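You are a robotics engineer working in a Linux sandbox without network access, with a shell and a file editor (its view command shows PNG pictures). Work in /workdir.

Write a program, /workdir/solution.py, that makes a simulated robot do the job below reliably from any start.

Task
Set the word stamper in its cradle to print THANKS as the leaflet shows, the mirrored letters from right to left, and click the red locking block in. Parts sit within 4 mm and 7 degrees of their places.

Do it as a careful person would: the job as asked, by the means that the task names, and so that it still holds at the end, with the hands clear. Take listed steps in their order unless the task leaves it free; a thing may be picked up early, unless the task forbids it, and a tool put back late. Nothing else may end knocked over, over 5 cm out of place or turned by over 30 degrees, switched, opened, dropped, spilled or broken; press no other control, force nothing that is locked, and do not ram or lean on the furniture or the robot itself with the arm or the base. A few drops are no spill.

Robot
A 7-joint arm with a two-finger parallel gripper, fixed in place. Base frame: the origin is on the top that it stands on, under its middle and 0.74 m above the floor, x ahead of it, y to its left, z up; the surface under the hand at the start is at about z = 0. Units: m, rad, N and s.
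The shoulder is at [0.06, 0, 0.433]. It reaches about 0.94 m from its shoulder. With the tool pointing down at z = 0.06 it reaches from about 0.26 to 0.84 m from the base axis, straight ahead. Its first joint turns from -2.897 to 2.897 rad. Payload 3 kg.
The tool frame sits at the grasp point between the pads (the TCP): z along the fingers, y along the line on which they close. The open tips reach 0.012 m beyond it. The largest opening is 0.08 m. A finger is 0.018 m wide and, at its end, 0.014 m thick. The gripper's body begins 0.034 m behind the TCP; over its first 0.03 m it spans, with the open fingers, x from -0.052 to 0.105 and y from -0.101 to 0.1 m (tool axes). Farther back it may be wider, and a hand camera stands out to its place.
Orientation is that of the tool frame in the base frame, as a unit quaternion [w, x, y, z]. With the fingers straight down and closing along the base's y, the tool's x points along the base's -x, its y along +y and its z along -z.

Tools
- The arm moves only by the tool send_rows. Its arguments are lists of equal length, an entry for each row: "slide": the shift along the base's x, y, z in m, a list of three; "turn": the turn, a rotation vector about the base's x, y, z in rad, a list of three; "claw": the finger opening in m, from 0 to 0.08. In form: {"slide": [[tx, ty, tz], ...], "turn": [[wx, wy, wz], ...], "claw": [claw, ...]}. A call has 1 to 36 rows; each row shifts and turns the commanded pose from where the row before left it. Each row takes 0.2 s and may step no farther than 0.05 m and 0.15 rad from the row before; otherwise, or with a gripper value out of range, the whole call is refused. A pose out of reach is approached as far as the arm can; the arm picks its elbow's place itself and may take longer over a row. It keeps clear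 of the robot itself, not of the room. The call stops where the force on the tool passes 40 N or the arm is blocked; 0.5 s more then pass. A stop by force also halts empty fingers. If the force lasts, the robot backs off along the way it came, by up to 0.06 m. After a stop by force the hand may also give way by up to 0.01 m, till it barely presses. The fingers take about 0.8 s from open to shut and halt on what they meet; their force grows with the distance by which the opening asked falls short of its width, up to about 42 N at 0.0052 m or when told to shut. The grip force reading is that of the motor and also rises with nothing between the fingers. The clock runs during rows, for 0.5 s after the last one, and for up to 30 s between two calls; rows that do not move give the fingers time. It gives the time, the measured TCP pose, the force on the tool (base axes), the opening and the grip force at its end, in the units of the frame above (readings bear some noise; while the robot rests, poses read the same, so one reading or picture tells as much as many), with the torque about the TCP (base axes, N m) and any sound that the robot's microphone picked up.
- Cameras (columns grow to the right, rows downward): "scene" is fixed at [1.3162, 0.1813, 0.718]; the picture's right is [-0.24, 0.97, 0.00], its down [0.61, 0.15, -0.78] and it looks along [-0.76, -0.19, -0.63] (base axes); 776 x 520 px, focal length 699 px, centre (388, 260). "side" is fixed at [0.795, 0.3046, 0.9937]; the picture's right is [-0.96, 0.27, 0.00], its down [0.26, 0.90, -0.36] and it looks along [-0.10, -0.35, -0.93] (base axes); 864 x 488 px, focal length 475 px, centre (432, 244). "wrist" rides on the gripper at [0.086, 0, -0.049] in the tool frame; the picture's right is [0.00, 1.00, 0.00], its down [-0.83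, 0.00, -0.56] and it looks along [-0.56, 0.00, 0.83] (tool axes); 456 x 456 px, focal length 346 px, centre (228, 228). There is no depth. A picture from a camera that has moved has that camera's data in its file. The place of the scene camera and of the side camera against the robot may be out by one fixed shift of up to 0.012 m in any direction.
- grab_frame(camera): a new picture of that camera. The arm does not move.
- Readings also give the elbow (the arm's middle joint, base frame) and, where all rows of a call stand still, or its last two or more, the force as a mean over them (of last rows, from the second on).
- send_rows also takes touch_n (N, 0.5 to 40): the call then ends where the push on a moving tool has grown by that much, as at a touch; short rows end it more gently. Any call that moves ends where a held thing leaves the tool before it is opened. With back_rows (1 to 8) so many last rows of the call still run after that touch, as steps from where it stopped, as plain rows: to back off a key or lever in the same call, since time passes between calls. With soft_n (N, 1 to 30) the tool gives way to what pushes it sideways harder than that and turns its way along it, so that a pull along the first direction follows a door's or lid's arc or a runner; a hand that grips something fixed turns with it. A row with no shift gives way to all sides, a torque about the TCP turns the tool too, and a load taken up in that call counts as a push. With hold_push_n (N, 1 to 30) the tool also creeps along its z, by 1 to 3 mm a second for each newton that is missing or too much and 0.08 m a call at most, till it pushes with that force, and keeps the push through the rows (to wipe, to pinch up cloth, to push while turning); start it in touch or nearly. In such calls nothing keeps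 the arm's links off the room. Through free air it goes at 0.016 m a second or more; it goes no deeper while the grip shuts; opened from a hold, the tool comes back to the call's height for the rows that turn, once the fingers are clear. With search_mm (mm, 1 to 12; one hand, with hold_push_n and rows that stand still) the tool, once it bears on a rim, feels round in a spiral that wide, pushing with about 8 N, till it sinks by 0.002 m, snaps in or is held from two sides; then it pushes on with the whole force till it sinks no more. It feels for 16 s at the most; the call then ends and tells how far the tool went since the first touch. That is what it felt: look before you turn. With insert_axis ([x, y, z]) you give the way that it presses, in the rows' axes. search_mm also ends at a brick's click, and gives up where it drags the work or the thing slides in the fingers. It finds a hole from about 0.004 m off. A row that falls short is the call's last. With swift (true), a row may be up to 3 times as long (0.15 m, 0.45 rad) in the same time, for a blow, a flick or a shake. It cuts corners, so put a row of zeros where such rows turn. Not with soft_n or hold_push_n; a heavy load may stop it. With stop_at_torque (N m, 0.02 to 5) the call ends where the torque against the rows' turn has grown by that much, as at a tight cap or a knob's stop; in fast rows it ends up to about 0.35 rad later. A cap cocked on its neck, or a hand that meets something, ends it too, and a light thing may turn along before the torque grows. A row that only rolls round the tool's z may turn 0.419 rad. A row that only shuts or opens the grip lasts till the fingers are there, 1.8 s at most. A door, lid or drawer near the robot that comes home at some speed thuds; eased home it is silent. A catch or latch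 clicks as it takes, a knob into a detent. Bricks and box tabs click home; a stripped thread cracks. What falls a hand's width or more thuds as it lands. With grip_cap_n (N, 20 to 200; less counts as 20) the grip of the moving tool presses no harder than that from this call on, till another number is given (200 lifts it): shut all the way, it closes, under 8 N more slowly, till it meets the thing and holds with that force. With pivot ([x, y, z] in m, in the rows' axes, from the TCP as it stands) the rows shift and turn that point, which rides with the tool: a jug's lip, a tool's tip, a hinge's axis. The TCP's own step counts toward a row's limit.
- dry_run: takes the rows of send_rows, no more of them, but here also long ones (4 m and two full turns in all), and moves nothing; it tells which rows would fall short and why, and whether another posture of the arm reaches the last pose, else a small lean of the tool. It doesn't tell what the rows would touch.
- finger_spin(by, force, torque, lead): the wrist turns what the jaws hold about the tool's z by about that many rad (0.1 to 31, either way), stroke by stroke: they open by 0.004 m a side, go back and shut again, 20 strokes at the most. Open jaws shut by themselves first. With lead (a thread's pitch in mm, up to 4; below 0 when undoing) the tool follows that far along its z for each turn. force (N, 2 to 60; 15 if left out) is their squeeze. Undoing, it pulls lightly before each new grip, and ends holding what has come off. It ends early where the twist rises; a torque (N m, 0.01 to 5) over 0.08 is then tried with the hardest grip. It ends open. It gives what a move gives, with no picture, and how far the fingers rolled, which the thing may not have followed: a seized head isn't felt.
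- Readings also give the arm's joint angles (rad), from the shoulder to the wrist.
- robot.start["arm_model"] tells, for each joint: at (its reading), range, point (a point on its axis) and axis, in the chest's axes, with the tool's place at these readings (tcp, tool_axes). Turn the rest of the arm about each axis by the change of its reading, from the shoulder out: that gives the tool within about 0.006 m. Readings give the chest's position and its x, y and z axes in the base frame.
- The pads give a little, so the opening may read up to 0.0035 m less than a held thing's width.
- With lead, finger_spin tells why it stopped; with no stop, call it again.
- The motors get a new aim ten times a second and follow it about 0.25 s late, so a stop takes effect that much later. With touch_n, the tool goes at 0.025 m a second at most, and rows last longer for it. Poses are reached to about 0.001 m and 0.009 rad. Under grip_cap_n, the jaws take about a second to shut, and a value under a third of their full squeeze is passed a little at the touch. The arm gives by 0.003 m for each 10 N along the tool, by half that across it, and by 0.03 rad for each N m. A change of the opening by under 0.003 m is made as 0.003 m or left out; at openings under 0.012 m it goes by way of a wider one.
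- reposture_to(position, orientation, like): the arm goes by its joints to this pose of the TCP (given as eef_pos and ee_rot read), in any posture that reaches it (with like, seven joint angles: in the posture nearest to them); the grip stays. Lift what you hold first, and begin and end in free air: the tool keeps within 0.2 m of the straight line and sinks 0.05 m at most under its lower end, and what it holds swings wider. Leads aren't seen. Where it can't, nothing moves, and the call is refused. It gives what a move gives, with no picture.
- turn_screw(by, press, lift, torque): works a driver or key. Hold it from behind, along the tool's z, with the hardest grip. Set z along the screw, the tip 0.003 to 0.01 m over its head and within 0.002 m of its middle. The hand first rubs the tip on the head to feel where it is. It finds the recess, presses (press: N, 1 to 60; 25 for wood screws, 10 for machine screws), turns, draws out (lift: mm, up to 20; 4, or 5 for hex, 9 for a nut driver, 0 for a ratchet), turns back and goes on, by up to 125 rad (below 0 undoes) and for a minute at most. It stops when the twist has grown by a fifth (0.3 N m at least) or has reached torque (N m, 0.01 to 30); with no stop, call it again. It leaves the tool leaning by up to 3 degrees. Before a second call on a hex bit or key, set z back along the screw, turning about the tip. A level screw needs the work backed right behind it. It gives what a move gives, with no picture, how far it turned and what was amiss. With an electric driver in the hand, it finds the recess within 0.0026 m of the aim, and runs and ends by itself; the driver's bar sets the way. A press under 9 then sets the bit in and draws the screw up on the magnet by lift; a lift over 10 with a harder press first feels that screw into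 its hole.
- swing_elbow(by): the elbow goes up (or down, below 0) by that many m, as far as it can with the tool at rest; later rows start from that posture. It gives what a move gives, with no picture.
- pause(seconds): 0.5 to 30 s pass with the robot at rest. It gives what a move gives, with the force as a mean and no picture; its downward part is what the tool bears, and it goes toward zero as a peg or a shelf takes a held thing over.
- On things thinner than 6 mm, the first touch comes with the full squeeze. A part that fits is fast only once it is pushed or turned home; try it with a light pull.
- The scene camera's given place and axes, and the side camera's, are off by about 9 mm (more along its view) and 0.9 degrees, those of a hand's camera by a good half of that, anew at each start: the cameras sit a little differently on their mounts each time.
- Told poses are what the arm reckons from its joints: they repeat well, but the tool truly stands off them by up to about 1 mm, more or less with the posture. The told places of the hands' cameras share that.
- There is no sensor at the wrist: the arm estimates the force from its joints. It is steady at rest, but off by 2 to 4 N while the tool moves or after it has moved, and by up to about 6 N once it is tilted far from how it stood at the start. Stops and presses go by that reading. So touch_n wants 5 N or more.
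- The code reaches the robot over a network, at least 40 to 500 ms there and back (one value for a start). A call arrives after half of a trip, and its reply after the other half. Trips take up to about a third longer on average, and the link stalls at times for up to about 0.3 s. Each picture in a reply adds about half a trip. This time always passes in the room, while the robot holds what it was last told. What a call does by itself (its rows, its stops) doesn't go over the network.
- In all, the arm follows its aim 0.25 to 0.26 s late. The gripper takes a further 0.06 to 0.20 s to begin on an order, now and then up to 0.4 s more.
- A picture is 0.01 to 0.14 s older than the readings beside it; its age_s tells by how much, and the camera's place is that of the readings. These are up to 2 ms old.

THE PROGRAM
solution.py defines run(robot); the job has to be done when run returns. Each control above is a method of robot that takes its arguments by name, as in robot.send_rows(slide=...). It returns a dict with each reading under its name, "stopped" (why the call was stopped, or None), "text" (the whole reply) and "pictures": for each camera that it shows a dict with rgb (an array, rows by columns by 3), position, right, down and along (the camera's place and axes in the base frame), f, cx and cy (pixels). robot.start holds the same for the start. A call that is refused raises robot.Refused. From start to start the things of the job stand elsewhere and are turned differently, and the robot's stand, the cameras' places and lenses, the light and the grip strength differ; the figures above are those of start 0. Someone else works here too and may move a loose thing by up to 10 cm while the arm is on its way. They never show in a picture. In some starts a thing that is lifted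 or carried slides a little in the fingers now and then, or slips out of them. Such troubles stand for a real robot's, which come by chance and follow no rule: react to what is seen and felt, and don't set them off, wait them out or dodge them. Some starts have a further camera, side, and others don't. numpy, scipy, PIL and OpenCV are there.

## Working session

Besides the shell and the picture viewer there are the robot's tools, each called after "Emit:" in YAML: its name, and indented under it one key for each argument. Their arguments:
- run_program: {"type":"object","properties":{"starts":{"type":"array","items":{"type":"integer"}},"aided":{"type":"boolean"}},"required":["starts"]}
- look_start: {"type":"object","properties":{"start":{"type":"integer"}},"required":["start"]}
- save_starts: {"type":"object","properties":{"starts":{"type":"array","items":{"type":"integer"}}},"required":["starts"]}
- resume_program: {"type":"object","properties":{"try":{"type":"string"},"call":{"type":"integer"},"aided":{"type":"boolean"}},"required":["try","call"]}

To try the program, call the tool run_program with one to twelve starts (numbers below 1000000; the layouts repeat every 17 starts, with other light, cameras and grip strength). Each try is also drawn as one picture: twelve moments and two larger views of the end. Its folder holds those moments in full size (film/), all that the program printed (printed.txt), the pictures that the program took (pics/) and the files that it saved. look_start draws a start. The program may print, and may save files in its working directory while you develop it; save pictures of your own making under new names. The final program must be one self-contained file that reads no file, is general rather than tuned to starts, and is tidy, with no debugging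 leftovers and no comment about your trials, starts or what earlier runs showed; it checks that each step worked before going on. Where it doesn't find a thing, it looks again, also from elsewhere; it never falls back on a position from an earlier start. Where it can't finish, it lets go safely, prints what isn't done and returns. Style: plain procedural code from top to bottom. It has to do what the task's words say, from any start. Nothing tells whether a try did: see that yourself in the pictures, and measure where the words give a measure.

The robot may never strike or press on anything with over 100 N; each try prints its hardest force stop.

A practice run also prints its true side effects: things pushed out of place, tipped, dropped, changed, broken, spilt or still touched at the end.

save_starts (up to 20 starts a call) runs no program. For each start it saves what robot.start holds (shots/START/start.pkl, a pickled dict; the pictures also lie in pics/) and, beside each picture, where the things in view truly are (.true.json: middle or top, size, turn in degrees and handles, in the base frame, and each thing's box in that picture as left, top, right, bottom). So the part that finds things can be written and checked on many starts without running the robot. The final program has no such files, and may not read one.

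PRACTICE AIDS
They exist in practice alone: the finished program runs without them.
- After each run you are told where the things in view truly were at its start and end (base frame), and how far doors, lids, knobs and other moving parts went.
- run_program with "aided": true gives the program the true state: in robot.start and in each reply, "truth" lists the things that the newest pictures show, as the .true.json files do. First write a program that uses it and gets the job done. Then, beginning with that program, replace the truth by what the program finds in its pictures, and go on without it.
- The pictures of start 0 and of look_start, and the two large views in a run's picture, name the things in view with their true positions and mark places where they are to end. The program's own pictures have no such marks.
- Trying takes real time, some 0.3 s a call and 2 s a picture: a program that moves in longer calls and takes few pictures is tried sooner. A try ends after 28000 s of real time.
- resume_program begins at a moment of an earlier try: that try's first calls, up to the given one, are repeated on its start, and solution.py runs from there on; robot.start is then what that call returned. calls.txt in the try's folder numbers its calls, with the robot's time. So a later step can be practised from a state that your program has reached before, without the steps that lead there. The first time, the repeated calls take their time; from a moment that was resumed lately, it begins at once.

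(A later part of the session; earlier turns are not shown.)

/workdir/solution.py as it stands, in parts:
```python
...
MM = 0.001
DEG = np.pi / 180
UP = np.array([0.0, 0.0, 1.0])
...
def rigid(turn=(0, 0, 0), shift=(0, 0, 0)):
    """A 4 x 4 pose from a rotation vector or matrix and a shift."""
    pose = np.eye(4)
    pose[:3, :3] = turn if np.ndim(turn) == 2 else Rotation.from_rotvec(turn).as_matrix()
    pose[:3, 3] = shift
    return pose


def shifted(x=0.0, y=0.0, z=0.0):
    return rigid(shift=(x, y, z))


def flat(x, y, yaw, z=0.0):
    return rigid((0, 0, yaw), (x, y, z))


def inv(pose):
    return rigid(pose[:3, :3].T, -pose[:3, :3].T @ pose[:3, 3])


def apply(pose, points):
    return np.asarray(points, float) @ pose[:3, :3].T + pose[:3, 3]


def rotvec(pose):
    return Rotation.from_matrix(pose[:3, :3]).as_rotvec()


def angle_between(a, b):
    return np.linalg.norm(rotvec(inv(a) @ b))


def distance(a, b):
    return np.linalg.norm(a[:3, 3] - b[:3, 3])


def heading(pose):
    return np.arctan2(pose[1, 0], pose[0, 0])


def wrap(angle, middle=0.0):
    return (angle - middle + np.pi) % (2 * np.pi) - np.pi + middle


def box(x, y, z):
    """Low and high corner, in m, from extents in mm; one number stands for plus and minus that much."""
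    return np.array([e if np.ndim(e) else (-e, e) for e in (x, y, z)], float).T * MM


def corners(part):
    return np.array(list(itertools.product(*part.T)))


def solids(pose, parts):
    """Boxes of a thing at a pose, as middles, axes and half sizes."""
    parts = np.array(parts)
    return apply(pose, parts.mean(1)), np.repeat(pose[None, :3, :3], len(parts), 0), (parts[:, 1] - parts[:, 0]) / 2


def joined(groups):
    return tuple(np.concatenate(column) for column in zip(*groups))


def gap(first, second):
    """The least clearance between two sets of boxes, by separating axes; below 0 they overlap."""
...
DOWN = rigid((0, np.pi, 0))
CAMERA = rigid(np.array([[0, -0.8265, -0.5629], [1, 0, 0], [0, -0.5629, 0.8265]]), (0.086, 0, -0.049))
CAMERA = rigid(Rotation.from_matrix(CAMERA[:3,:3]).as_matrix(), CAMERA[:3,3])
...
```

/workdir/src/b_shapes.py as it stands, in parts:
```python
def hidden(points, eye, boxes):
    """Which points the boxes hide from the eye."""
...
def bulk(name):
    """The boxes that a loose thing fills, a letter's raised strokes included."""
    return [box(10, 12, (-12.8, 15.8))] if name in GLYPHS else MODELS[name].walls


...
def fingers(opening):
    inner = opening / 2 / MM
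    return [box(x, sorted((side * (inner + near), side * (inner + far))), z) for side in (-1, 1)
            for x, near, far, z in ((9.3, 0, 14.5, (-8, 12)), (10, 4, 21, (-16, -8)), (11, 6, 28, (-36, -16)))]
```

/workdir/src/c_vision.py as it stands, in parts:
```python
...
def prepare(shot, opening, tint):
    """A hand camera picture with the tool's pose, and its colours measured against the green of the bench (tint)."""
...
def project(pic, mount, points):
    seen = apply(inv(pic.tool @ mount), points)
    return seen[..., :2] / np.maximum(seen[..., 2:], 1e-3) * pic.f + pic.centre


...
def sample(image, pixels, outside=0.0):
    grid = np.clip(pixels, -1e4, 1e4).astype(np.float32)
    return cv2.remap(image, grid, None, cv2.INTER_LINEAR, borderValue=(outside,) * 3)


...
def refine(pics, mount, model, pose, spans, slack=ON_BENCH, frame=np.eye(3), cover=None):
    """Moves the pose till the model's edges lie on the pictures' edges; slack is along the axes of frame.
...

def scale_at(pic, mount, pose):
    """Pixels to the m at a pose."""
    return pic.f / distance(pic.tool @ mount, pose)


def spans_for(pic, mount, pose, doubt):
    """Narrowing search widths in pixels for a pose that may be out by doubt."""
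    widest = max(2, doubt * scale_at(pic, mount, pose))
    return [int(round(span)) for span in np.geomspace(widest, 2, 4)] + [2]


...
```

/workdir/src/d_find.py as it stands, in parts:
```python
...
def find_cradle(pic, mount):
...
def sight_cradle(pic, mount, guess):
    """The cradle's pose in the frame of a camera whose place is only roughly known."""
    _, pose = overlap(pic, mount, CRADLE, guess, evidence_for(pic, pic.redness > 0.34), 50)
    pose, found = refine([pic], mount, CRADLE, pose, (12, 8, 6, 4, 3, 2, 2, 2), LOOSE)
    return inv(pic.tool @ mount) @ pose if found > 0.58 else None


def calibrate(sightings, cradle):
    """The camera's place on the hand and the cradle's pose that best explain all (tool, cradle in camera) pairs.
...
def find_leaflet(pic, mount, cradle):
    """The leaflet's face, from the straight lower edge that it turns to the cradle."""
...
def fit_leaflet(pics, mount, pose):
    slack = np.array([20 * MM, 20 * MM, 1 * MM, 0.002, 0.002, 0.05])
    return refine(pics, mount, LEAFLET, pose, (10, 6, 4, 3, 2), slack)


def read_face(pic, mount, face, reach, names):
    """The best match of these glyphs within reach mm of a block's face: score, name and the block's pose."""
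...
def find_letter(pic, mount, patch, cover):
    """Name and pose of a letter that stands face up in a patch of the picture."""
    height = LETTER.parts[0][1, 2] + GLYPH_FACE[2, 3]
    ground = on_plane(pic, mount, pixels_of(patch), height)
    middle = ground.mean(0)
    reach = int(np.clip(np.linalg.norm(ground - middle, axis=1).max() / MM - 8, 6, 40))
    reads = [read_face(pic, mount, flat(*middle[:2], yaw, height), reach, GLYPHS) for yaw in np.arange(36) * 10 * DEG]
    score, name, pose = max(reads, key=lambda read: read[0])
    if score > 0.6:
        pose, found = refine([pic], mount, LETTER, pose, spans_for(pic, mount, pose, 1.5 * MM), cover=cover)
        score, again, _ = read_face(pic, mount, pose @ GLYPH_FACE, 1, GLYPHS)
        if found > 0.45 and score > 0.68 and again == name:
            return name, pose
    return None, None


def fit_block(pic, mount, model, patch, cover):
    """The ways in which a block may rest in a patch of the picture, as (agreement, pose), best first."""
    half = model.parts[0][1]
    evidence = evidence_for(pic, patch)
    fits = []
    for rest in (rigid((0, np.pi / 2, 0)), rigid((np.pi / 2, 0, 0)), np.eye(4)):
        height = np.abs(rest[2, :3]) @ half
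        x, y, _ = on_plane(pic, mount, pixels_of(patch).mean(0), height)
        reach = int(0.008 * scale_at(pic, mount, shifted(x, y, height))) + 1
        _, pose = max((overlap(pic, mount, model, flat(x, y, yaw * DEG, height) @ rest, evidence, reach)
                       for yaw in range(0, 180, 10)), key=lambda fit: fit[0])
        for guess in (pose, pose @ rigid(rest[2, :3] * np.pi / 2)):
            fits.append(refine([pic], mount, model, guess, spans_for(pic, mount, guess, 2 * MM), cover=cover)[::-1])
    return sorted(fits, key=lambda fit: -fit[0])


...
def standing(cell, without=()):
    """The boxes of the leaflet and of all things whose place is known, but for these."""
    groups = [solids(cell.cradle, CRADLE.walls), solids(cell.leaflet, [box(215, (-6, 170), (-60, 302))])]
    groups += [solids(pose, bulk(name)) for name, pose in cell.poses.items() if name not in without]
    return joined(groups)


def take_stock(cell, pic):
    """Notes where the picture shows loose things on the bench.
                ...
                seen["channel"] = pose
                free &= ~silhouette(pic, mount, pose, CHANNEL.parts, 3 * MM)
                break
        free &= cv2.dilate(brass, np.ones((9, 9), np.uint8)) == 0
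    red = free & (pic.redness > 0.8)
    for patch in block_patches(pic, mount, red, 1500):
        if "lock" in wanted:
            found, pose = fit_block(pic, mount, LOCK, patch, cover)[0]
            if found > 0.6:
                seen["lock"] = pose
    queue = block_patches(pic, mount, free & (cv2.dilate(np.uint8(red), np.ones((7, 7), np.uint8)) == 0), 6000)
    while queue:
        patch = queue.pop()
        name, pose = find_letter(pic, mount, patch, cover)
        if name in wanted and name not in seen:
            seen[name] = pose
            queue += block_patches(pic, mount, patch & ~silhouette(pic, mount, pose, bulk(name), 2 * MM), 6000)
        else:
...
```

View /workdir/v/a.png

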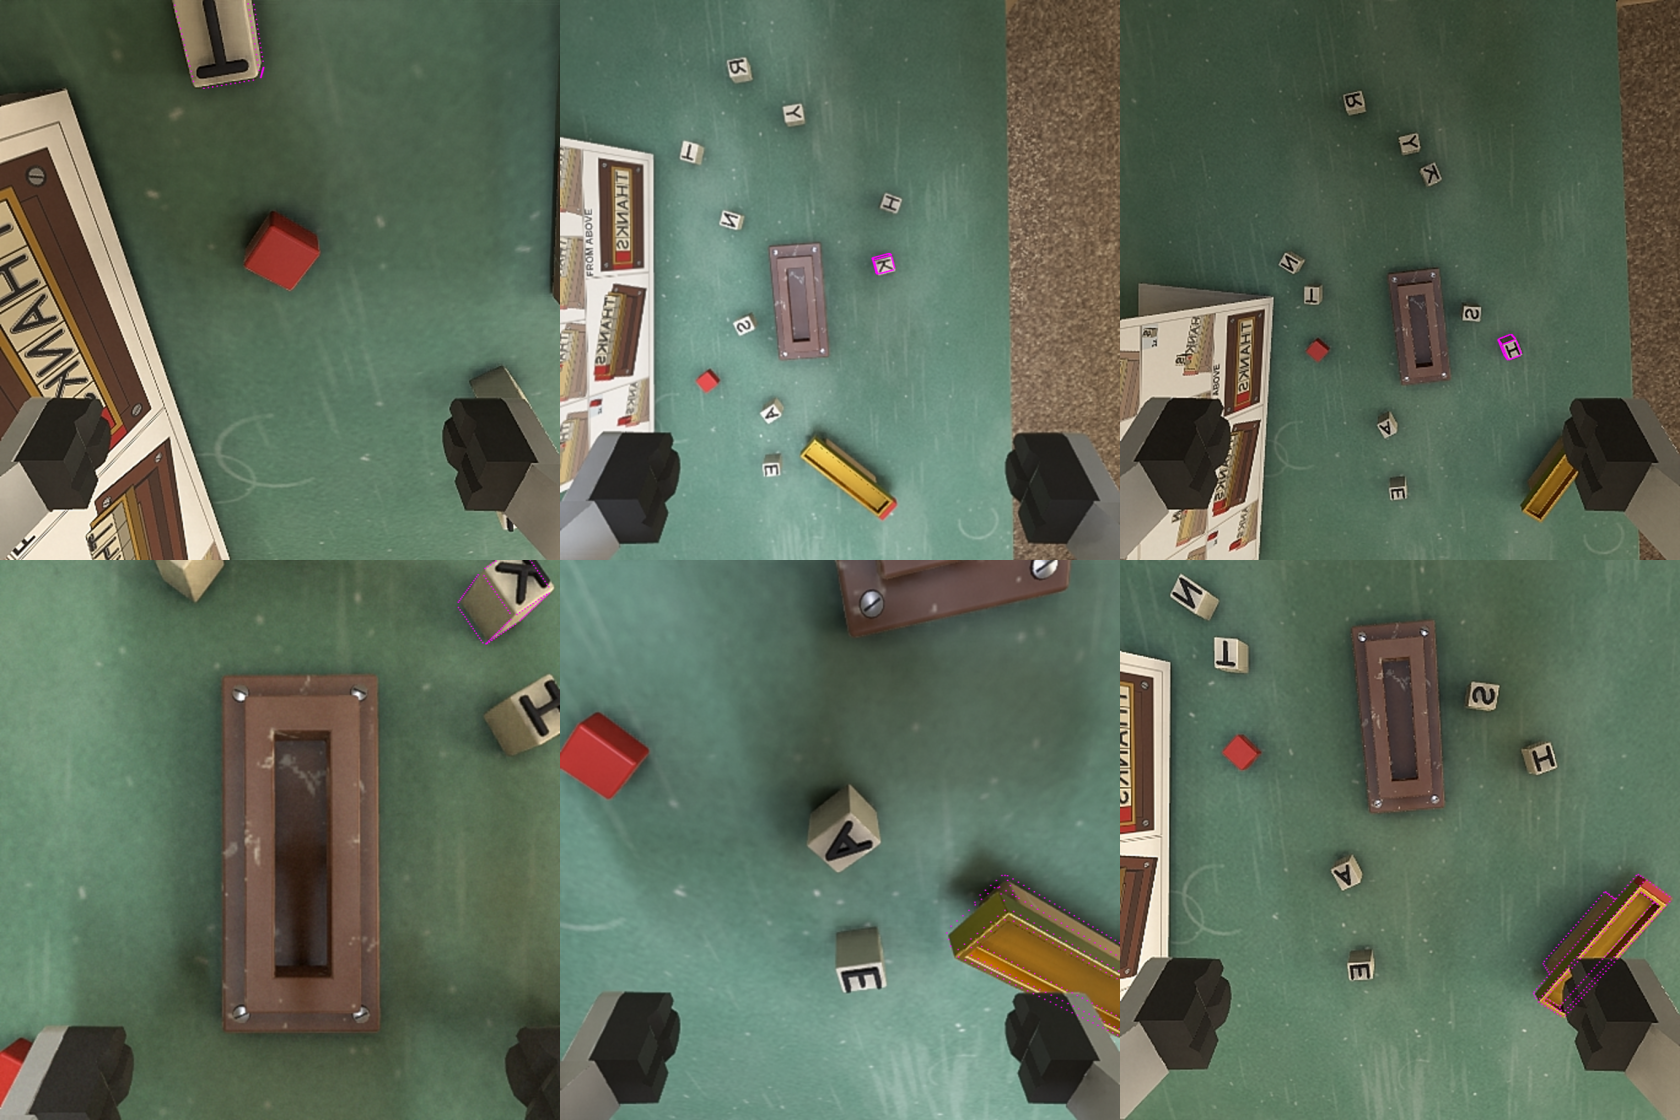

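```bash
cd /workdir && python - <<'E'
s=open('src/d_find.py').read()
a=s.index('    if score > 0.6:');b=s.index('def fit_block')
s=s[:a]+'''    if score < 0.6 or not in_view(pic, mount, apply(pose @ GLYPH_FACE, corners(box(9, 11, 0))), cover):
        return None, None
    if scale_at(pic, mount, pose) * MM < 1.1:
        return (name, pose) if score > 0.72 else (None, None)
    pose, found = refine([pic], mount, LETTER, pose, spans_for(pic, mount, pose, 1.5 * MM), cover=cover)
    score, again, _ = read_face(pic, mount, pose @ GLYPH_FACE, 2, GLYPHS)
    return (name, pose) if found > 0.5 and score > 0.68 and again == name else (None, None)


'''+s[b:]
s=s.replace('''            if found > 0.6:
                seen["lock"] = pose''','''            if found > 0.6 and in_view(pic, mount, apply(pose, corners(box(12, 16, 16))).clip(min=(-2, -2, 0)), cover):
                seen["lock"] = pose''')
open('src/d_find.py','w').write(s)
s=open('src/c_vision.py').read()
s=s.replace('''def scale_at(''','''def in_view(pic, mount, points, cover):
    pixels = project(pic, mount, points)
    return (pixels > 1).all() and (pixels < pic.size - 2).all() and not hidden(points, (pic.tool @ mount)[:3, 3], cover).any()


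def scale_at(''')
open('src/c_vision.py','w').write(s)
E
cat > src/e_motion.py <<'E'


# ---------------------------------------------------------------- moving the arm

SHOULDER = np.array([0.06, 0.0, 0.433])
WRIST_BEHIND, WRIST_ASIDE, ARM_LENGTH = 0.2068, 0.088, 0.7194
WRIST_MIDDLE, WRIST_PLAY = 45 * DEG, 152 * DEG


def note(cell, reply):
    cell.reply = reply
    cell.tool = rigid(Rotation.from_quat(np.roll(reply["ee_rot"], -1)).as_matrix(), reply["eef_pos"])


def polar(pose):
    """A tool pose as bearing, radius and height about the first joint, two angles of lean, and the wrist's turn."""
    x, y = pose[:2, 3] - SHOULDER[:2]
    bearing = np.arctan2(y, x)
    local = flat(0, 0, -bearing) @ pose @ inv(DOWN)
    axis = np.cross(UP, local[:3, 2])
    lean = axis / max(np.linalg.norm(axis), 1e-9) * np.arctan2(np.linalg.norm(axis), local[2, 2])
    return np.array([bearing, np.hypot(x, y), pose[2, 3], *lean[:2], wrap(heading(rigid(-lean) @ local), WRIST_MIDDLE)])


def from_polar(bearing, radius, height, lean_x=0.0, lean_y=0.0, turn=0.0):
    return flat(*SHOULDER[:2], bearing) @ rigid((lean_x, lean_y, 0), (radius, 0, height)) @ flat(0, 0, turn) @ DOWN


def spare_reach(tool):
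    """How much farther the arm could stretch at a tool pose."""
    wrist = apply(tool, (0, 0, -WRIST_BEHIND)) - SHOULDER
    along = wrist @ tool[:3, 2]
    return ARM_LENGTH - np.hypot(along, np.linalg.norm(wrist - along * tool[:3, 2]) - WRIST_ASIDE)


def in_reach(tool):
    return spare_reach(tool) > 2 * MM and abs(polar(tool)[5] - WRIST_MIDDLE) < WRIST_PLAY


def raised(pose, height):
    return shifted(z=height) @ pose


def backed(tool, way):
    return tool @ shifted(z=-way)


def clearance(tool, opening, others, load=None):
    """The least room round the hand and the boxes that it carries; the bench counts against the hand alone."""
    hand = solids(tool, HAND + fingers(opening))
    middles, axes, half = hand
    over_bench = (middles[:, 2] - (np.abs(axes[:, 2]) * half).sum(1)).min()
    if load is not None:
        hand = joined([hand, solids(tool @ load[0], load[1])])
    return min(gap(hand, others), over_bench + 1 * MM)


def load_of(cell):
    return (cell.in_hand, bulk(cell.held)) if cell.held else None


def straight(start, goal, step=0.02, turn=0.08):
    count = int(np.ceil(max(distance(start, goal) / step, angle_between(start, goal) / turn, 1)))
    twist, shift = rotvec(goal @ inv(start)), goal[:3, 3] - start[:3, 3]
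    return [rigid(rigid(twist * t)[:3, :3] @ start[:3, :3], start[:3, 3] + shift * t)
            for t in np.linspace(0, 1, count + 1)[1:]]


def route(start, goal, height, radius=0.5):
    """Poses up to a height, round the first joint and down; the wrist turns no nearer the robot than radius."""
    a, b = polar(start), polar(goal)
    stops = np.array([a, a, a, b, b, b])
    stops[1:5, 2] = np.maximum(stops[1:5, 2], height)
    if np.linalg.norm((a - b)[3:]) > 0.3:
        stops[2:4, 1] = np.maximum(stops[2:4, 1], radius)
    poses = []
    for p, q in zip(stops, stops[1:]):
        rows = max(distance(from_polar(*p), from_polar(*q)) / 0.028, np.linalg.norm((p - q)[[0, 3, 4, 5]]) / 0.09)
        poses += [from_polar(*(p + (q - p) * t)) for t in np.linspace(0, 1, int(np.ceil(rows - 1e-6)) + 1)[1:]]
    return poses or [goal]


def rows_for(poses, claw):
    return dict(slide=[(b[:3, 3] - a[:3, 3]).tolist() for a, b in zip(poses, poses[1:])],
                turn=[rotvec(b @ inv(a)).tolist() for a, b in zip(poses, poses[1:])], claw=[claw] * (len(poses) - 1))


def arm_can(cell, poses):
    """Whether the arm, from its present posture, can go through these poses."""
    few = [poses[k] for k in np.unique(np.linspace(0, len(poses) - 1, 36).round().astype(int))]
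    try:
        answer = cell.robot.dry_run(**rows_for([cell.aim] + few, cell.claw))
    except cell.robot.Refused:
        return False
    dbg('dry', answer["text"][:200]) if "fall short" in answer["text"] else 0
    return "fall short" not in answer["text"]


def follow(cell, poses, **options):
    """Sends the tool through these poses, one to a row. Gives False where it was stopped or fell short."""
    poses = [cell.aim] + poses
    for first in range(0, len(poses) - 1, 36):
        part = poses[first:first + 37]
        note(cell, cell.robot.send_rows(**rows_for(part, cell.claw), **options))
        cell.aim = part[-1]
        if cell.reply["stopped"] or distance(cell.tool, cell.aim) > 5 * MM or angle_between(cell.tool, cell.aim) > 0.06:
            dbg('short', cell.reply["stopped"], v6(inv(cell.aim) @ cell.tool), cell.reply["wrist_force"], cell.reply["joint angles"])
            cell.aim = cell.tool
            return False
    return True


def move(cell, goal, step=0.015, **options):
    return follow(cell, straight(cell.aim, goal, step) + [goal] * (not options), **options)


def set_claw(cell, opening):
    if opening != cell.claw:
        cell.claw = opening
        follow(cell, [cell.aim])


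def clear_route(cell, goal, least_height=0.0):
    """The lowest route to the goal on which the hand and its load touch nothing."""
    others, load, opening = standing(cell, [cell.held]), load_of(cell), max(cell.claw, cell.reply["opening"])
    room = [min(10 * MM, clearance(pose, opening, others, load)) - 1 * MM for pose in (cell.aim, goal)]
    if room[1] < 0:
        return None
    for height in (0.09, 0.115, 0.15, 0.22, 0.3, 0.4):
        poses = route(cell.aim, goal, max(height, least_height))
        if all(clearance(pose, opening, others, load) > (min(room) if distance(pose, cell.aim) < 0.06 else room[1])
               for pose in poses):
            return poses
    return None


def untwist(cell, goal):
    """High over the bench, brings the arm into its plain posture, with the wrist turned as the goal needs it."""
    bearing, radius, height, *rest = polar(cell.aim)
    up = from_polar(bearing, radius, max(height, 0.2), *rest)
    others = standing(cell, [cell.held])
    if all(clearance(pose, cell.claw, others, load_of(cell)) > 0 for pose in straight(cell.aim, up)):
        move(cell, up, 0.025)
    bearing, turn = polar(cell.cradle)[0], polar(goal)[5]
    home = from_polar(bearing, 0.55, 0.33, turn=turn)
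    dbg('untwist', cell.reply["joint angles"])
    try:
        note(cell, cell.robot.reposture_to(position=home[:3, 3].tolist(),
                                           orientation=np.roll(Rotation.from_matrix(home[:3, :3]).as_quat(), 1).tolist(),
                                           like=[bearing, 0.2, 0, 2.1, 0, 0.85, -turn]))
    except cell.robot.Refused:
        dbg('untwist refused')
        return
    cell.aim = cell.tool


def travel(cell, goal):
    """Takes the hand to a pose over all that stands on the bench. Gives False where it finds no way."""
    for attempt in range(3):
        if not in_reach(goal) or clear_route(cell, goal) is None:
            return False
        joints = cell.reply["joint angles"]
        if attempt or abs(joints[4]) > 2.0 or abs(joints[2]) > 1.2:
            untwist(cell, goal)
        poses = clear_route(cell, goal)
        if poses and arm_can(cell, poses):
            eased = straight(poses[-2], goal, 0.012, 0.04) if len(poses) > 1 else [goal]
            if follow(cell, poses[:-1] + eased + [goal]):
                return True
            if not still_held(cell):
                return False
        elif attempt:
            return False
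    return False


def still_held(cell):
    """False where the thing in the hand has just been found gone."""
    if cell.held and cell.reply["opening"] < 0.008:
        cell.poses[cell.held] = raised(cell.tool @ cell.in_hand, 0.013 - cell.tool[2, 3])
        cell.held = None
        return False
    return True
E
cat > src/f_job.py <<'E'


# ---------------------------------------------------------------- looking

def snap(cell):
    reply = cell.robot.grab_frame(camera="wrist")
    dbg_truth(cell, reply)
    return prepare(reply["pictures"]["wrist"], cell.reply["opening"], cell.tint)


def viewpoint(cell, point, way, turn=0.0, slant=0.0):
    """The tool pose from which the camera sees a point from that far, slanting away from straight down by slant."""
    tool = flat(0, 0, polar(shifted(*point))[0] + turn) @ rigid((0, 0.598 - slant, 0)) @ DOWN
    eye = tool @ cell.mount
    return shifted(*(point - eye[:3, 2] * way - eye[:3, 3])) @ tool


def survey(cell):
    """Finds the cradle and the leaflet from high up, starting where the room's camera points."""
    scene = cell.robot.start["pictures"]["scene"]
    position, along = np.array(scene["position"]), np.array(scene["along"])
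    bearing = polar(shifted(*(position - along * position[2] / along[2])))[0]
    move(cell, raised(cell.aim, max(0.0, 0.42 - cell.aim[2, 3])), 0.025)
    pics, cradle, leaflet = [], None, None
    for side, radius, way in ((0, 0.55, 0.6), (0, 0.4, 0.45), (0, 0.7, 0.45), (-0.35, 0.55, 0.6), (0.35, 0.55, 0.6),
                              (-0.8, 0.55, 0.6), (0.8, 0.55, 0.6)):
        if len(pics) >= 3 and leaflet is not None:
            break
        goal = viewpoint(cell, from_polar(bearing + side, radius, 0)[:3, 3], way, slant=0.1 + 0.15 * (radius > 0.6))
        follow(cell, route(cell.aim, goal, 0.36) + [goal] * 2)
        pics.append(snap(cell))
        cell.tint = pics[0].tint
        if cradle is None:
            cradle = find_cradle(pics[-1], cell.mount)
            bearing = bearing if cradle is None else polar(cradle)[0]
        for pic in pics if cradle is not None else []:
            leaflet = find_leaflet(pic, cell.mount, cradle) if leaflet is None else leaflet
    if leaflet is None:
        raise Trouble("the cradle and the leaflet were not found")
    cell.cradle = cradle @ flat(0, 0, np.pi * (cradle[:3, 0] @ leaflet[:3, 0] < 0))
    cell.leaflet = leaflet
    return pics


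def measure_camera(cell, pics):
    """Looks at the cradle from all round to learn where the camera really sits on the hand."""
    sightings = [(pic.tool, sight_cradle(pic, cell.mount, cell.cradle)) for pic in pics]
    for aside, way, turn, slant in ((0, 0.24, 0, 0.0), (0.06, 0.24, 0, 0.6), (-0.06, 0.24, 0, 0.6), (0, 0.16, 0, 0.6),
                                    (0, 0.2, 90, 0.3), (0, 0.2, 90, 0.6), (0, 0.16, 180, 0.6), (0.05, 0.24, 180, 0.6),
                                    (0, 0.22, 180, 0.1)):
        if travel(cell, viewpoint(cell, apply(cell.cradle, (0, aside, 0.015)), way, turn * DEG, slant)):
            pic = snap(cell)
            sightings.append((pic.tool, sight_cradle(pic, cell.mount, cell.cradle)))
    sightings = [sighting for sighting in sightings if sighting[1] is not None]
    if len(sightings) < 6:
        raise Trouble("the cradle could not be measured")
    cell.mount, cell.cradle, misfit = calibrate(sightings, cell.cradle)
    dbg('mount', v6(inv(CAMERA) @ cell.mount), 'cradle', v6(cell.cradle), len(sightings), misfit * 1000)
    cell.leaflet = fit_leaflet(pics, cell.mount, cell.leaflet)[0]
    cell.overviews = pics
    for pic in pics:
        take_stock(cell, pic)


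def search(cell, name):
    """Looks for a loose thing, first round where it last was, then all over the bench."""
    spots = []
    if name in cell.poses:
        last = cell.poses.pop(name)[:3, 3]
        spots += [(last, 0.3, 0), (last, 0.42, 0)]
    bearing = polar(cell.cradle)[0]
    spots += [(from_polar(bearing + side, radius, 0)[:3, 3], 0.42, 0)
              for side, radius in ((0, 0.72), (0.25, 0.72), (0.3, 0.5), (0, 0.33), (-0.3, 0.5), (-0.25, 0.72), (0, 0.55))]
    for point, way, turn in spots:
        if any(travel(cell, viewpoint(cell, point, way, turn, slant)) for slant in (0.1, 0.35, 0.6)):
            if name in take_stock(cell, snap(cell))[0]:
                return
    raise Trouble(f"the {title(name)} was not found")


def title(name):
    return f"letter {name}" if name in GLYPHS else {"lock": "locking block", "channel": "channel"}[name]


def track(cell, pic, name, doubt):
    """Whether the picture shows a loose thing within doubt of where it was; if so, its pose is brought up to date."""
    pose = cell.poses[name]
    pose, found = refine([pic], cell.mount, MODELS[name], pose, spans_for(pic, cell.mount, pose, doubt),
                         cover=standing(cell, [name]))
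    dbg('track', name, round(found, 2), v6(inv(cell.poses[name]) @ pose))
    if found > 0.5:
        cell.poses[name] = pose
    return found > 0.5


def measure_hold(cell, pic):
    """Finds how the held thing lies between the fingers. Gives False where its edges aren't found."""
    slack = np.array([5 * MM, 0.7 * MM, 5 * MM, 0.01, 0.15, 0.01])
    model, pose = MODELS[cell.held], pic.tool @ cell.in_hand
    best = refine([pic], cell.mount, model, pose, (8, 5, 3, 2, 2), slack, pic.tool[:3, :3])
    if best[1] < 0.7:
        for x, z, pitch in itertools.product((-3, 0, 3), (-1, 3, 7), (-0.15, 0, 0.15)):
            guess = pic.tool @ rigid((0, pitch, 0), (x * MM, 0, z * MM)) @ cell.in_hand
            fit = refine([pic], cell.mount, model, guess, (8, 5, 3, 2, 2), slack, pic.tool[:3, :3])
            best = fit if fit[1] > best[1] + 0.03 else best
    dbg('hold', cell.held, round(best[1], 2), v6(inv(pic.tool) @ best[0] @ inv(cell.in_hand)))
    if best[1] > 0.4:
        cell.in_hand = inv(pic.tool) @ best[0]
    return best[1] > 0.4


def measure_seat(cell, pic, name):
    """Brings the pose of the cradle or of the seated channel up to date. Gives False where it isn't in its place."""
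    load = [solids(pic.tool @ cell.in_hand, bulk(cell.held))] if cell.held else []
    if name == "cradle":
        slack = np.array([2 * MM, 2 * MM, 0.3 * MM, 0.001, 0.001, 0.01])
        pose, found = refine([pic], cell.mount, CRADLE, cell.cradle, (4, 3, 2, 2), slack, cover=joined(load))
        dbg('seat', name, round(found, 2), v6(inv(cell.cradle) @ pose))
        cell.cradle = pose if found > 0.45 else cell.cradle
    else:
        slack = np.array([3 * MM, 3 * MM, 0.5 * MM, 0.004, 0.002, 0.03])
        cover = joined(load + [standing(cell, cell.poses.keys() - (cell.seated - {"channel"}))])
        before = cell.poses["channel"]
        pose, found = refine([pic], cell.mount, CHANNEL, before, (6, 4, 3, 2, 2), slack, cell.cradle[:3, :3], cover)
        dbg('seat', name, round(found, 2), v6(inv(before) @ pose))
        for seated in cell.seated if found > 0.45 else ():
            cell.poses[seated] = pose @ inv(before) @ cell.poses[seated]
    return found > 0.45


# ---------------------------------------------------------------- choosing grips

SEAT_DEPTH = {"channel": 18 * MM}
GRIP_HEIGHT = 24.5 * MM


def seat_of(cell, name):
    """The pose in which a thing is to end."""
    if name == "channel":
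        return cell.cradle @ shifted(z=SLOT[0, 2])
    half = MODELS[name].parts[0][1]
    edge = TROUGH[1, 0] - 20.15 * MM * (WORD + "#").index(name if name in WORD else "#")
    along = edge - 10.1 * MM if name in WORD else (edge + TROUGH[0, 0]) / 2
    return cell.poses["channel"] @ shifted(along, 0, TROUGH[0, 2] + half[2])


def alike(name):
    """The turns after which a thing looks the same."""
    axes = np.eye(3) if name == "lock" else [UP] if name in SAME_UPSIDE_DOWN else []
    return [np.eye(4)] + [rigid(np.pi * axis) for axis in axes]


def upright(name, pose):
    return pose[2, 2] > 0.9 or name == "lock" and pose[2, 2] < -0.9


def level_frames(name, pose):
    """Frames on the bench under a thing, with z up and y along a line on which the fingers can close on it."""
    axes = [1] if name == "channel" else [axis for axis in range(3) if abs(pose[2, axis]) < 0.5]
    return [(flat(*pose[:2, 3], np.arctan2(pose[1, axis], pose[0, axis]) + side * np.pi / 2), axis)
            for axis in axes for side in (-1, 1)]


def width_of(name, axis):
    return 2 * MODELS[name].parts[-1][1, axis]


def free_opening(cell, name, tool, width):
    """The opening with which the hand can come in to this grip untouched, or None."""
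    others = standing(cell, [name])
    if in_reach(tool) and in_reach(backed(tool, 0.07)):
        for spare, room in ((14, 4), (8, 2), (5, 0.5)):
            opening = width + spare * MM
            if all(clearance(backed(tool, way), opening, others) > room * MM for way in (0, 0.02, 0.045, 0.07)):
                return opening
    return None


def awkwardness(tool):
    place = polar(tool)
    return (max(0, abs(place[5] - WRIST_MIDDLE) - 1.9) + 0.1 * abs(place[5] - WRIST_MIDDLE)
            + max(0, 1 - spare_reach(tool) / 0.02) + abs(place[3]))


def direct_grips(cell, name):
    """Grips from which a thing that stands upright can go straight to its seat: cost, pose, tool pose, width, goal."""
    for same in alike(name):
        pose = cell.poses[name] @ same
        if pose[2, 2] < 0.9:
            continue
        if name == "channel":
            points = [(x * MM, 0, 0.04) for x in (0, 15, -15, 30, -30)]
        else:
            points = [(-(2.5 if name in WORD else 4) * MM, 0, GRIP_HEIGHT - MODELS[name].parts[0][1, 2])]
        for point, turn in itertools.product(points, (0, np.pi)):
            for lean in (0, 10, -10, 20, -20, 30, -30) if name == "channel" else (0,):
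                grip = shifted(*point) @ flat(0, 0, turn) @ rigid((0, lean * DEG, 0)) @ DOWN
                at_seat = seat_of(cell, name) @ grip
                if in_reach(at_seat) and in_reach(raised(at_seat, 0.06)):
                    cost = awkwardness(pose @ grip) + awkwardness(at_seat) + abs(lean) / 30 + abs(point[0]) * 30
                    yield cost, pose, pose @ grip, width_of(name, 1), None


def spots(cell, name):
    """Free places on the bench, well within reach, the roomiest first."""
    others, found = standing(cell, [name]), []
    for side, radius in itertools.product(np.arange(-0.4, 0.41, 0.05), np.arange(0.5, 0.72, 0.03)):
        spot = from_polar(polar(cell.cradle)[0] + side, radius, 0) @ inv(DOWN)
        ring = apply(spot, [[(0.07 * np.cos(a), 0.07 * np.sin(a), 0) for a in np.arange(0, 6.2, 0.3)]])
        green = np.any([sample(pic.redness, project(pic, cell.mount, ring), 1.0) < 0.2 for pic in cell.overviews], 0)
        room = gap(solids(spot, [box(1, 1, (0, 30))]), others)
        if green.mean() > 0.85 and room > 0.045:
            found.append((min(room, 0.11) - 0.1 * abs(radius - 0.6) - 0.04 * distance(spot, cell.poses[name]), spot))
    return [spot for _, spot in sorted(found, key=lambda entry: -entry[0])]


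def resting(name, pose):
    """The pose, raised or lowered till the thing's lowest corner is on the bench."""
    return raised(pose, -min(apply(pose, corners(part))[:, 2].min() for part in bulk(name)))


def tipping_grips(cell, name, places):
    """Grips with which a block can be tipped on to its foot, or on to a side if it stands on its head."""
    pose = cell.poses[name]
    for (frame, axis), (lean, tip) in itertools.product(level_frames(name, pose), ((-48, 80), (32, -80))):
        quarter = frame @ rigid((0, np.sign(tip) * np.pi / 2, 0)) @ inv(frame) @ pose
        if not (upright(name, quarter) or name != "lock" and pose[2, 2] < -0.9):
            continue
        grip = rigid((0, -lean * DEG, 0)) @ DOWN @ shifted(z=-12 * MM)
        tool = frame @ shifted(z=pose[2, 3] + 1 * MM) @ grip
        for rank, place in enumerate([frame] + [spot @ flat(0, 0, turn) for spot in places for turn in (0, np.pi)]):
            goal = resting(name, place @ rigid((0, -tip * DEG, 0)) @ inv(frame) @ pose)
            cost = awkwardness(tool) + awkwardness(goal @ inv(pose) @ tool) + 0.02 * rank + 0.5 * (lean > 0)
            yield cost, pose, tool, width_of(name, axis), goal


def shifting_grips(cell, name, places):
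    """Grips with which a thing that is hard to get at can be moved to a free place as it stands."""
    pose = cell.poses[name]
    height = 0.04 if name == "channel" else max(0.017, 2 * pose[2, 3] - 6 * MM)
    offsets = (0, 20, -20, 40, -40) if name == "channel" else (0, 5, -5)
    for (frame, axis), offset, lean in itertools.product(level_frames(name, pose), offsets, range(-40, 31, 10)):
        tool = frame @ shifted(offset * MM, 0, height + abs(lean) * 0.03 * MM) @ rigid((0, -lean * DEG, 0)) @ DOWN
        for rank, place in enumerate(spot @ flat(0, 0, turn * np.pi / 2) for spot in places for turn in range(4)):
            goal = place @ inv(frame) @ pose
            lying_across = not upright(name, pose) and abs(goal[:3, 2] @ places[rank // 4][:3, 0]) < 0.7
            cost = (awkwardness(tool) + awkwardness(goal @ inv(pose) @ tool) + 0.02 * rank + abs(lean) / 30
                    + abs(offset / max(offsets)) + lying_across)
            yield cost, pose, tool, width_of(name, axis), goal


def plans(cell, name):
    """The workable next moves for a thing, best first: the grip on it, the opening, its width, and where it goes."""
    places = None
    for kind in (direct_grips if upright(name, cell.poses[name]) else tipping_grips, shifting_grips):
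        if kind is not direct_grips and places is None:
            places = spots(cell, name)[:6]
        options = kind(cell, name) if kind is direct_grips else kind(cell, name, places)
        others, openings = standing(cell, [name]), {}
        for _, pose, tool, width, goal in sorted(options, key=lambda option: option[0]):
            if tool.tobytes() not in openings:
                openings[tool.tobytes()] = free_opening(cell, name, tool, width)
            opening, grip = openings[tool.tobytes()], inv(pose) @ tool
            if opening is None or goal is not None and (
                    free_opening(cell, name, goal @ grip, width + 2 * MM) is None
                    or gap(solids(goal, bulk(name)), others) < 8 * MM):
                continue
            openings[tool.tobytes()] = None
            yield SimpleNamespace(pose=pose, grip=grip, opening=opening, width=width, goal=goal)


# ---------------------------------------------------------------- handling

def nearest_like(name, pose, before):
    """Of the poses that look the same as this one, the one that is turned least from before."""
    return min((pose @ same for same in alike(name)), key=lambda option: angle_between(option, before))


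def pick(cell, name):
    """Takes a thing up. Gives the plan that goes with the grip, or None where it has to be tried afresh."""
    if name not in cell.poses:
        search(cell, name)
    for plan in itertools.islice(plans(cell, name), 8):
        dbg('plan', name, polar(plan.pose @ plan.grip).round(2), plan.opening, plan.goal is not None and polar(plan.goal @ plan.grip).round(2))
        set_claw(cell, plan.opening)
        tool = plan.pose @ plan.grip
        if travel(cell, backed(tool, 0.07)) and arm_can(cell, straight(cell.aim, tool)):
            break
    else:
        raise Trouble(f"the hand finds no way to the {title(name)}")
    pic = snap(cell)
    if name not in take_stock(cell, pic)[0] and not track(cell, pic, name, 4 * MM):
        search(cell, name)
        return None
    pose = cell.poses[name] = nearest_like(name, cell.poses[name], plan.pose)
    if distance(pose, plan.pose) > 12 * MM or angle_between(pose, plan.pose) > 15 * DEG:
        return None
    others = standing(cell, [name])
    if min(clearance(backed(pose @ plan.grip, way), plan.opening, others) for way in (0, 0.03)) < 0:
        return None
    if not move(cell, backed(pose @ plan.grip, 0.032)) or not track(cell, snap(cell), name, 2 * MM):
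        move(cell, backed(cell.aim, 0.04))
        search(cell, name)
        return None
    pose = cell.poses[name]
    if move(cell, pose @ plan.grip, 0.005, touch_n=9):
        set_claw(cell, 0.0)
        dbg('grip', name, cell.reply["opening"], cell.reply["grasp_force"], cell.reply["wrist_force"], v6(inv(pose @ plan.grip) @ cell.tool))
        if -4.5 * MM < cell.reply["opening"] - plan.width < 1.5 * MM:
            cell.held, cell.in_hand = name, inv(plan.grip)
            move(cell, raised(cell.aim, 0.02), 0.008)
            return plan if still_held(cell) else None
        set_claw(cell, plan.opening)
    move(cell, backed(cell.aim, 0.06))
    return None


def let_go(cell, spare=9 * MM):
    """Opens the hand a little and draws it back along the fingers."""
    cell.poses[cell.held] = cell.tool @ cell.in_hand
    cell.held = None
    set_claw(cell, cell.reply["opening"] + spare + 3 * MM)
    move(cell, backed(cell.aim, 0.02), 0.008)
    move(cell, backed(cell.aim, 0.05))


def put_down(cell, goal):
    """Sets the held thing down on the bench in this pose."""
    name = cell.held
    if not travel(cell, raised(goal @ inv(cell.in_hand), 0.03)):
        return
    measure_hold(cell, snap(cell))
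    tool = resting(name, cell.aim @ cell.in_hand) @ inv(cell.in_hand)
    move(cell, raised(tool, 4 * MM), 0.008)
    move(cell, raised(tool, -0.5 * MM), 0.0015, touch_n=6)
    if still_held(cell):
        let_go(cell)
        pose = cell.poses[name]
        axis = np.argmax(np.abs(pose[2, :3]))
        settle = rigid(Rotation.align_vectors([UP], [pose[:3, axis] * np.sign(pose[2, axis])])[0].as_matrix())
        cell.poses[name] = resting(name, shifted(*pose[:3, 3]) @ settle @ rigid(pose[:3, :3]))


def insert(cell):
    """Lines the held thing up over its seat by sight and lowers it in. Gives True where it went down."""
    name = cell.held
    host, depth = ("cradle", 18 * MM) if name == "channel" else ("channel", 10 * MM)
    apart = shifted(x=-2.2 * MM * (name in WORD))

    def over_seat(height):
        return seat_of(cell, name) @ apart @ shifted(z=height) @ inv(cell.in_hand)

    if not travel(cell, over_seat(depth + 0.03)):
        return False
    for attempt in range(3):
        for height in (depth + 12 * MM, depth + 3 * MM):
            pic = snap(cell)
            if not (still_held(cell) and measure_hold(cell, pic) and measure_seat(cell, pic, host)):
                return False
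            move(cell, over_seat(height), 0.006)
            dbg('miss', v6(inv(seat_of(cell, name) @ apart) @ cell.tool @ cell.in_hand))
        pic = snap(cell)
        measure_hold(cell, pic), measure_seat(cell, pic, host)
        dbg('miss', v6(inv(seat_of(cell, name) @ apart) @ pic.tool @ cell.in_hand))
        went = move(cell, over_seat(2.5 * MM), 0.002, touch_n=7)
        dbg('down', went, v6(inv(seat_of(cell, name) @ apart) @ cell.tool @ cell.in_hand), cell.reply["wrist_force"])
        if (inv(seat_of(cell, name)) @ cell.tool @ cell.in_hand)[2, 3] < depth - 4 * MM:
            went = move(cell, seat_of(cell, name) @ shifted(z=-0.3 * MM) @ inv(cell.in_hand), 0.001, touch_n=7)
            dbg('home', went, v6(inv(seat_of(cell, name)) @ cell.tool @ cell.in_hand), cell.reply["wrist_force"], cell.reply["text"][-150:])
            return still_held(cell)
        move(cell, over_seat(depth + 0.02))
    return False


def set_in_place(cell, name):
    for _ in range(12):
        plan = pick(cell, name)
        if plan is None:
            continue
        if plan.goal is not None:
            put_down(cell, plan.goal)
        elif insert(cell):
            if name == "lock":
                for _ in range(4):
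                    move(cell, raised(cell.aim, -2 * MM), 0.001)
                    dbg('press', v6(inv(seat_of(cell, name)) @ cell.tool @ cell.in_hand), cell.reply["wrist_force"], cell.reply["text"][-120:])
                    snap(cell)
                    if 'click' in cell.reply["text"]: break
                move(cell, raised(cell.tool, 1 * MM))
            let_go(cell)
            cell.seated.add(name)
            measure_seat(cell, snap(cell), "channel")
            return
        if cell.held:
            raise Trouble(f"stuck with {name}")
    raise Trouble(f"the {title(name)} is not in its place")


class Trouble(Exception):
    """The job can't be taken further."""


def run(robot):
    cell = SimpleNamespace(robot=robot, claw=0.08, mount=CAMERA, tint=None, cradle=None, leaflet=None, overviews=[],
                           poses={}, seated=set(), held=None, in_hand=None)
    note(cell, robot.start)
    cell.aim = cell.tool
    try:
        measure_camera(cell, survey(cell))
        for name in ["channel", *WORD, "lock"]:
            set_in_place(cell, name)
        travel(cell, viewpoint(cell, apply(cell.cradle, (0, 0, 0.07)), 0.2))
        snap(cell)
    except Trouble as why:
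        print("Not done:", why)
E
cat > dbg.py <<'E'


import json, time
_LOG = []
def v6(T): return np.r_[T[:3,3]*1000,rotvec(T)/DEG].round(1)
_N = [0]
def dbg(*a):
    with np.printoptions(precision=3, suppress=True, linewidth=250):
        with open('log.txt', 'a') as f: print(f'[{_N[0]}]', *a, file=f)
def dbg_truth(cell, reply):
    _N[0] += 1
    with open('snaps.jsonl', 'a') as f:
        print(json.dumps(dict(n=_N[0], time=reply.get('time'), opening=cell.reply['opening'], held=cell.held, in_hand=None if cell.in_hand is None else cell.in_hand.tolist(),
              mount=cell.mount.tolist(), cradle=None if cell.cradle is None else cell.cradle.tolist(), leaflet=None if cell.leaflet is None else cell.leaflet.tolist(),
              seated=sorted(cell.seated), poses={k: v.tolist() for k, v in cell.poses.items()}, truth=reply.get('truth'), joints=cell.reply['joint angles'])), file=f)
E
cat > build.py <<'E'
import glob,sys,re
s=''.join(open(f).read() for f in sorted(glob.glob('/workdir/src/[a-z]_*.py')))
if 'final' in sys.argv:
    s=''.join(l for l in s.splitlines(True) if not l.strip().startswith('dbg'))
    assert 'dbg' not in s
else: s+=open('/workdir/dbg.py').read()
compile(s,'solution.py','exec')
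open('/workdir/solution.py','w').write(s);print(len(s.splitlines()),'lines')
E
python build.py; grep -n "reposture" -A3 runs/00[5-8]*/calls.txt | head -8 | cut -c1-300; python - <<'E'
import pickle,numpy as np
for s in (0,2,16):
    st=pickle.load(open(f'/workdir/shots/{s}/start.pkl','rb'));print(st['joint angles'],st['ee_rot'],st['eef_pos'])
E
```

```text
1174 lines
runs/008_start2/calls.txt:88:88 95.1 s reposture_to
[-0.717, -0.063, 0.0, 2.601, 0.0, 0.602, -0.719] [0.001, -0.001, 1.0, -0.001] [0.3891, -0.2871, 0.2776]
[0.675, 0.052, 0.002, 2.327, 0.0, 0.763, 0.675] [0.0, 0.0, 1.0, 0.0] [0.4588, 0.3205, 0.3162]
[0.974, -0.232, 0.848, 2.768, 0.335, 0.553, 1.52] [0.0, 0.0, 1.0, 0.0] [-0.0114, 0.3753, 0.2603]
```

```bash
cd /workdir && sed -i 's/rigid((0, np.sign(tip) \* np.pi \/ 2, 0))/rigid((0, -np.sign(tip) * np.pi \/ 2, 0))/' src/f_job.py && python build.py
```

```text
1174 lines
```

Emit:
run_program:
  starts: [2]
  aided: true

```text
start 2: the program ran to its end; ended at 147 s after 122 calls; force stops 0; side effects: st h is still touched; picture: runs/009_start2/film.png
truly, at the start (base frame, m): stamper channel middle [0.413, 0.595, 0.022], turned 104.0 degrees; letter t block middle [0.34, 0.286, 0.014], turned 103.0 degrees; letter h block middle [0.34, 0.423, 0.014], turned 165.0 degrees; letter a block middle [0.568, 0.514, 0.014], turned -66.0 degrees; letter n block middle [0.352, 0.108, 0.014], turned -51.0 degrees; letter k block middle [0.307, 0.376, 0.014], turned 169.0 degrees; letter s block middle [0.395, 0.26, 0.014], turned -82.0 degrees; locking block middle [0.621, 0.374, 0.008], turned -72.0 degrees; stamper cradle middle [0.456, 0.393, 0.015], turned -135.0 degrees; stamper leaflet middle [0.648, 0.172, 0.133], turned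 -133.0 degrees; letter y block middle [0.269, 0.226, 0.014], turned 50.0 degrees; letter r block middle [0.272, 0.138, 0.014], turned -130.0 degrees; letter e block middle [0.668, 0.52, 0.014], turned -135.0 degrees
truly, at the end (base frame, m): stamper channel middle [0.458, 0.395, 0.034], turned -135.0 degrees; letter t block middle [0.413, 0.351, 0.06], turned -135.0 degrees; letter h block middle [0.428, 0.367, 0.083], turned 45.0 degrees; letter a block middle [0.568, 0.514, 0.014], turned -66.0 degrees; letter n block middle [0.352, 0.108, 0.014], turned -51.0 degrees; letter k block middle [0.307, 0.376, 0.014], turned 169.0 degrees; letter s block middle [0.395, 0.26, 0.014], turned -82.0 degrees; locking block middle [0.621, 0.374, 0.008], turned -72.0 degrees; stamper cradle middle [0.456, 0.393, 0.015], turned -135.0 degrees; letter y block middle [0.269, 0.226, 0.014], turned 50.0 degrees; stamper leaflet middle [0.648, 0.172, 0.133], turned -133.0 degrees; letter r block middle [0.272, 0.138, 0.014], turned -130.0 degrees; letter e block middle [0.668, 0.52, 0.014], turned -135.0 degrees
Not done: stuck with H
```

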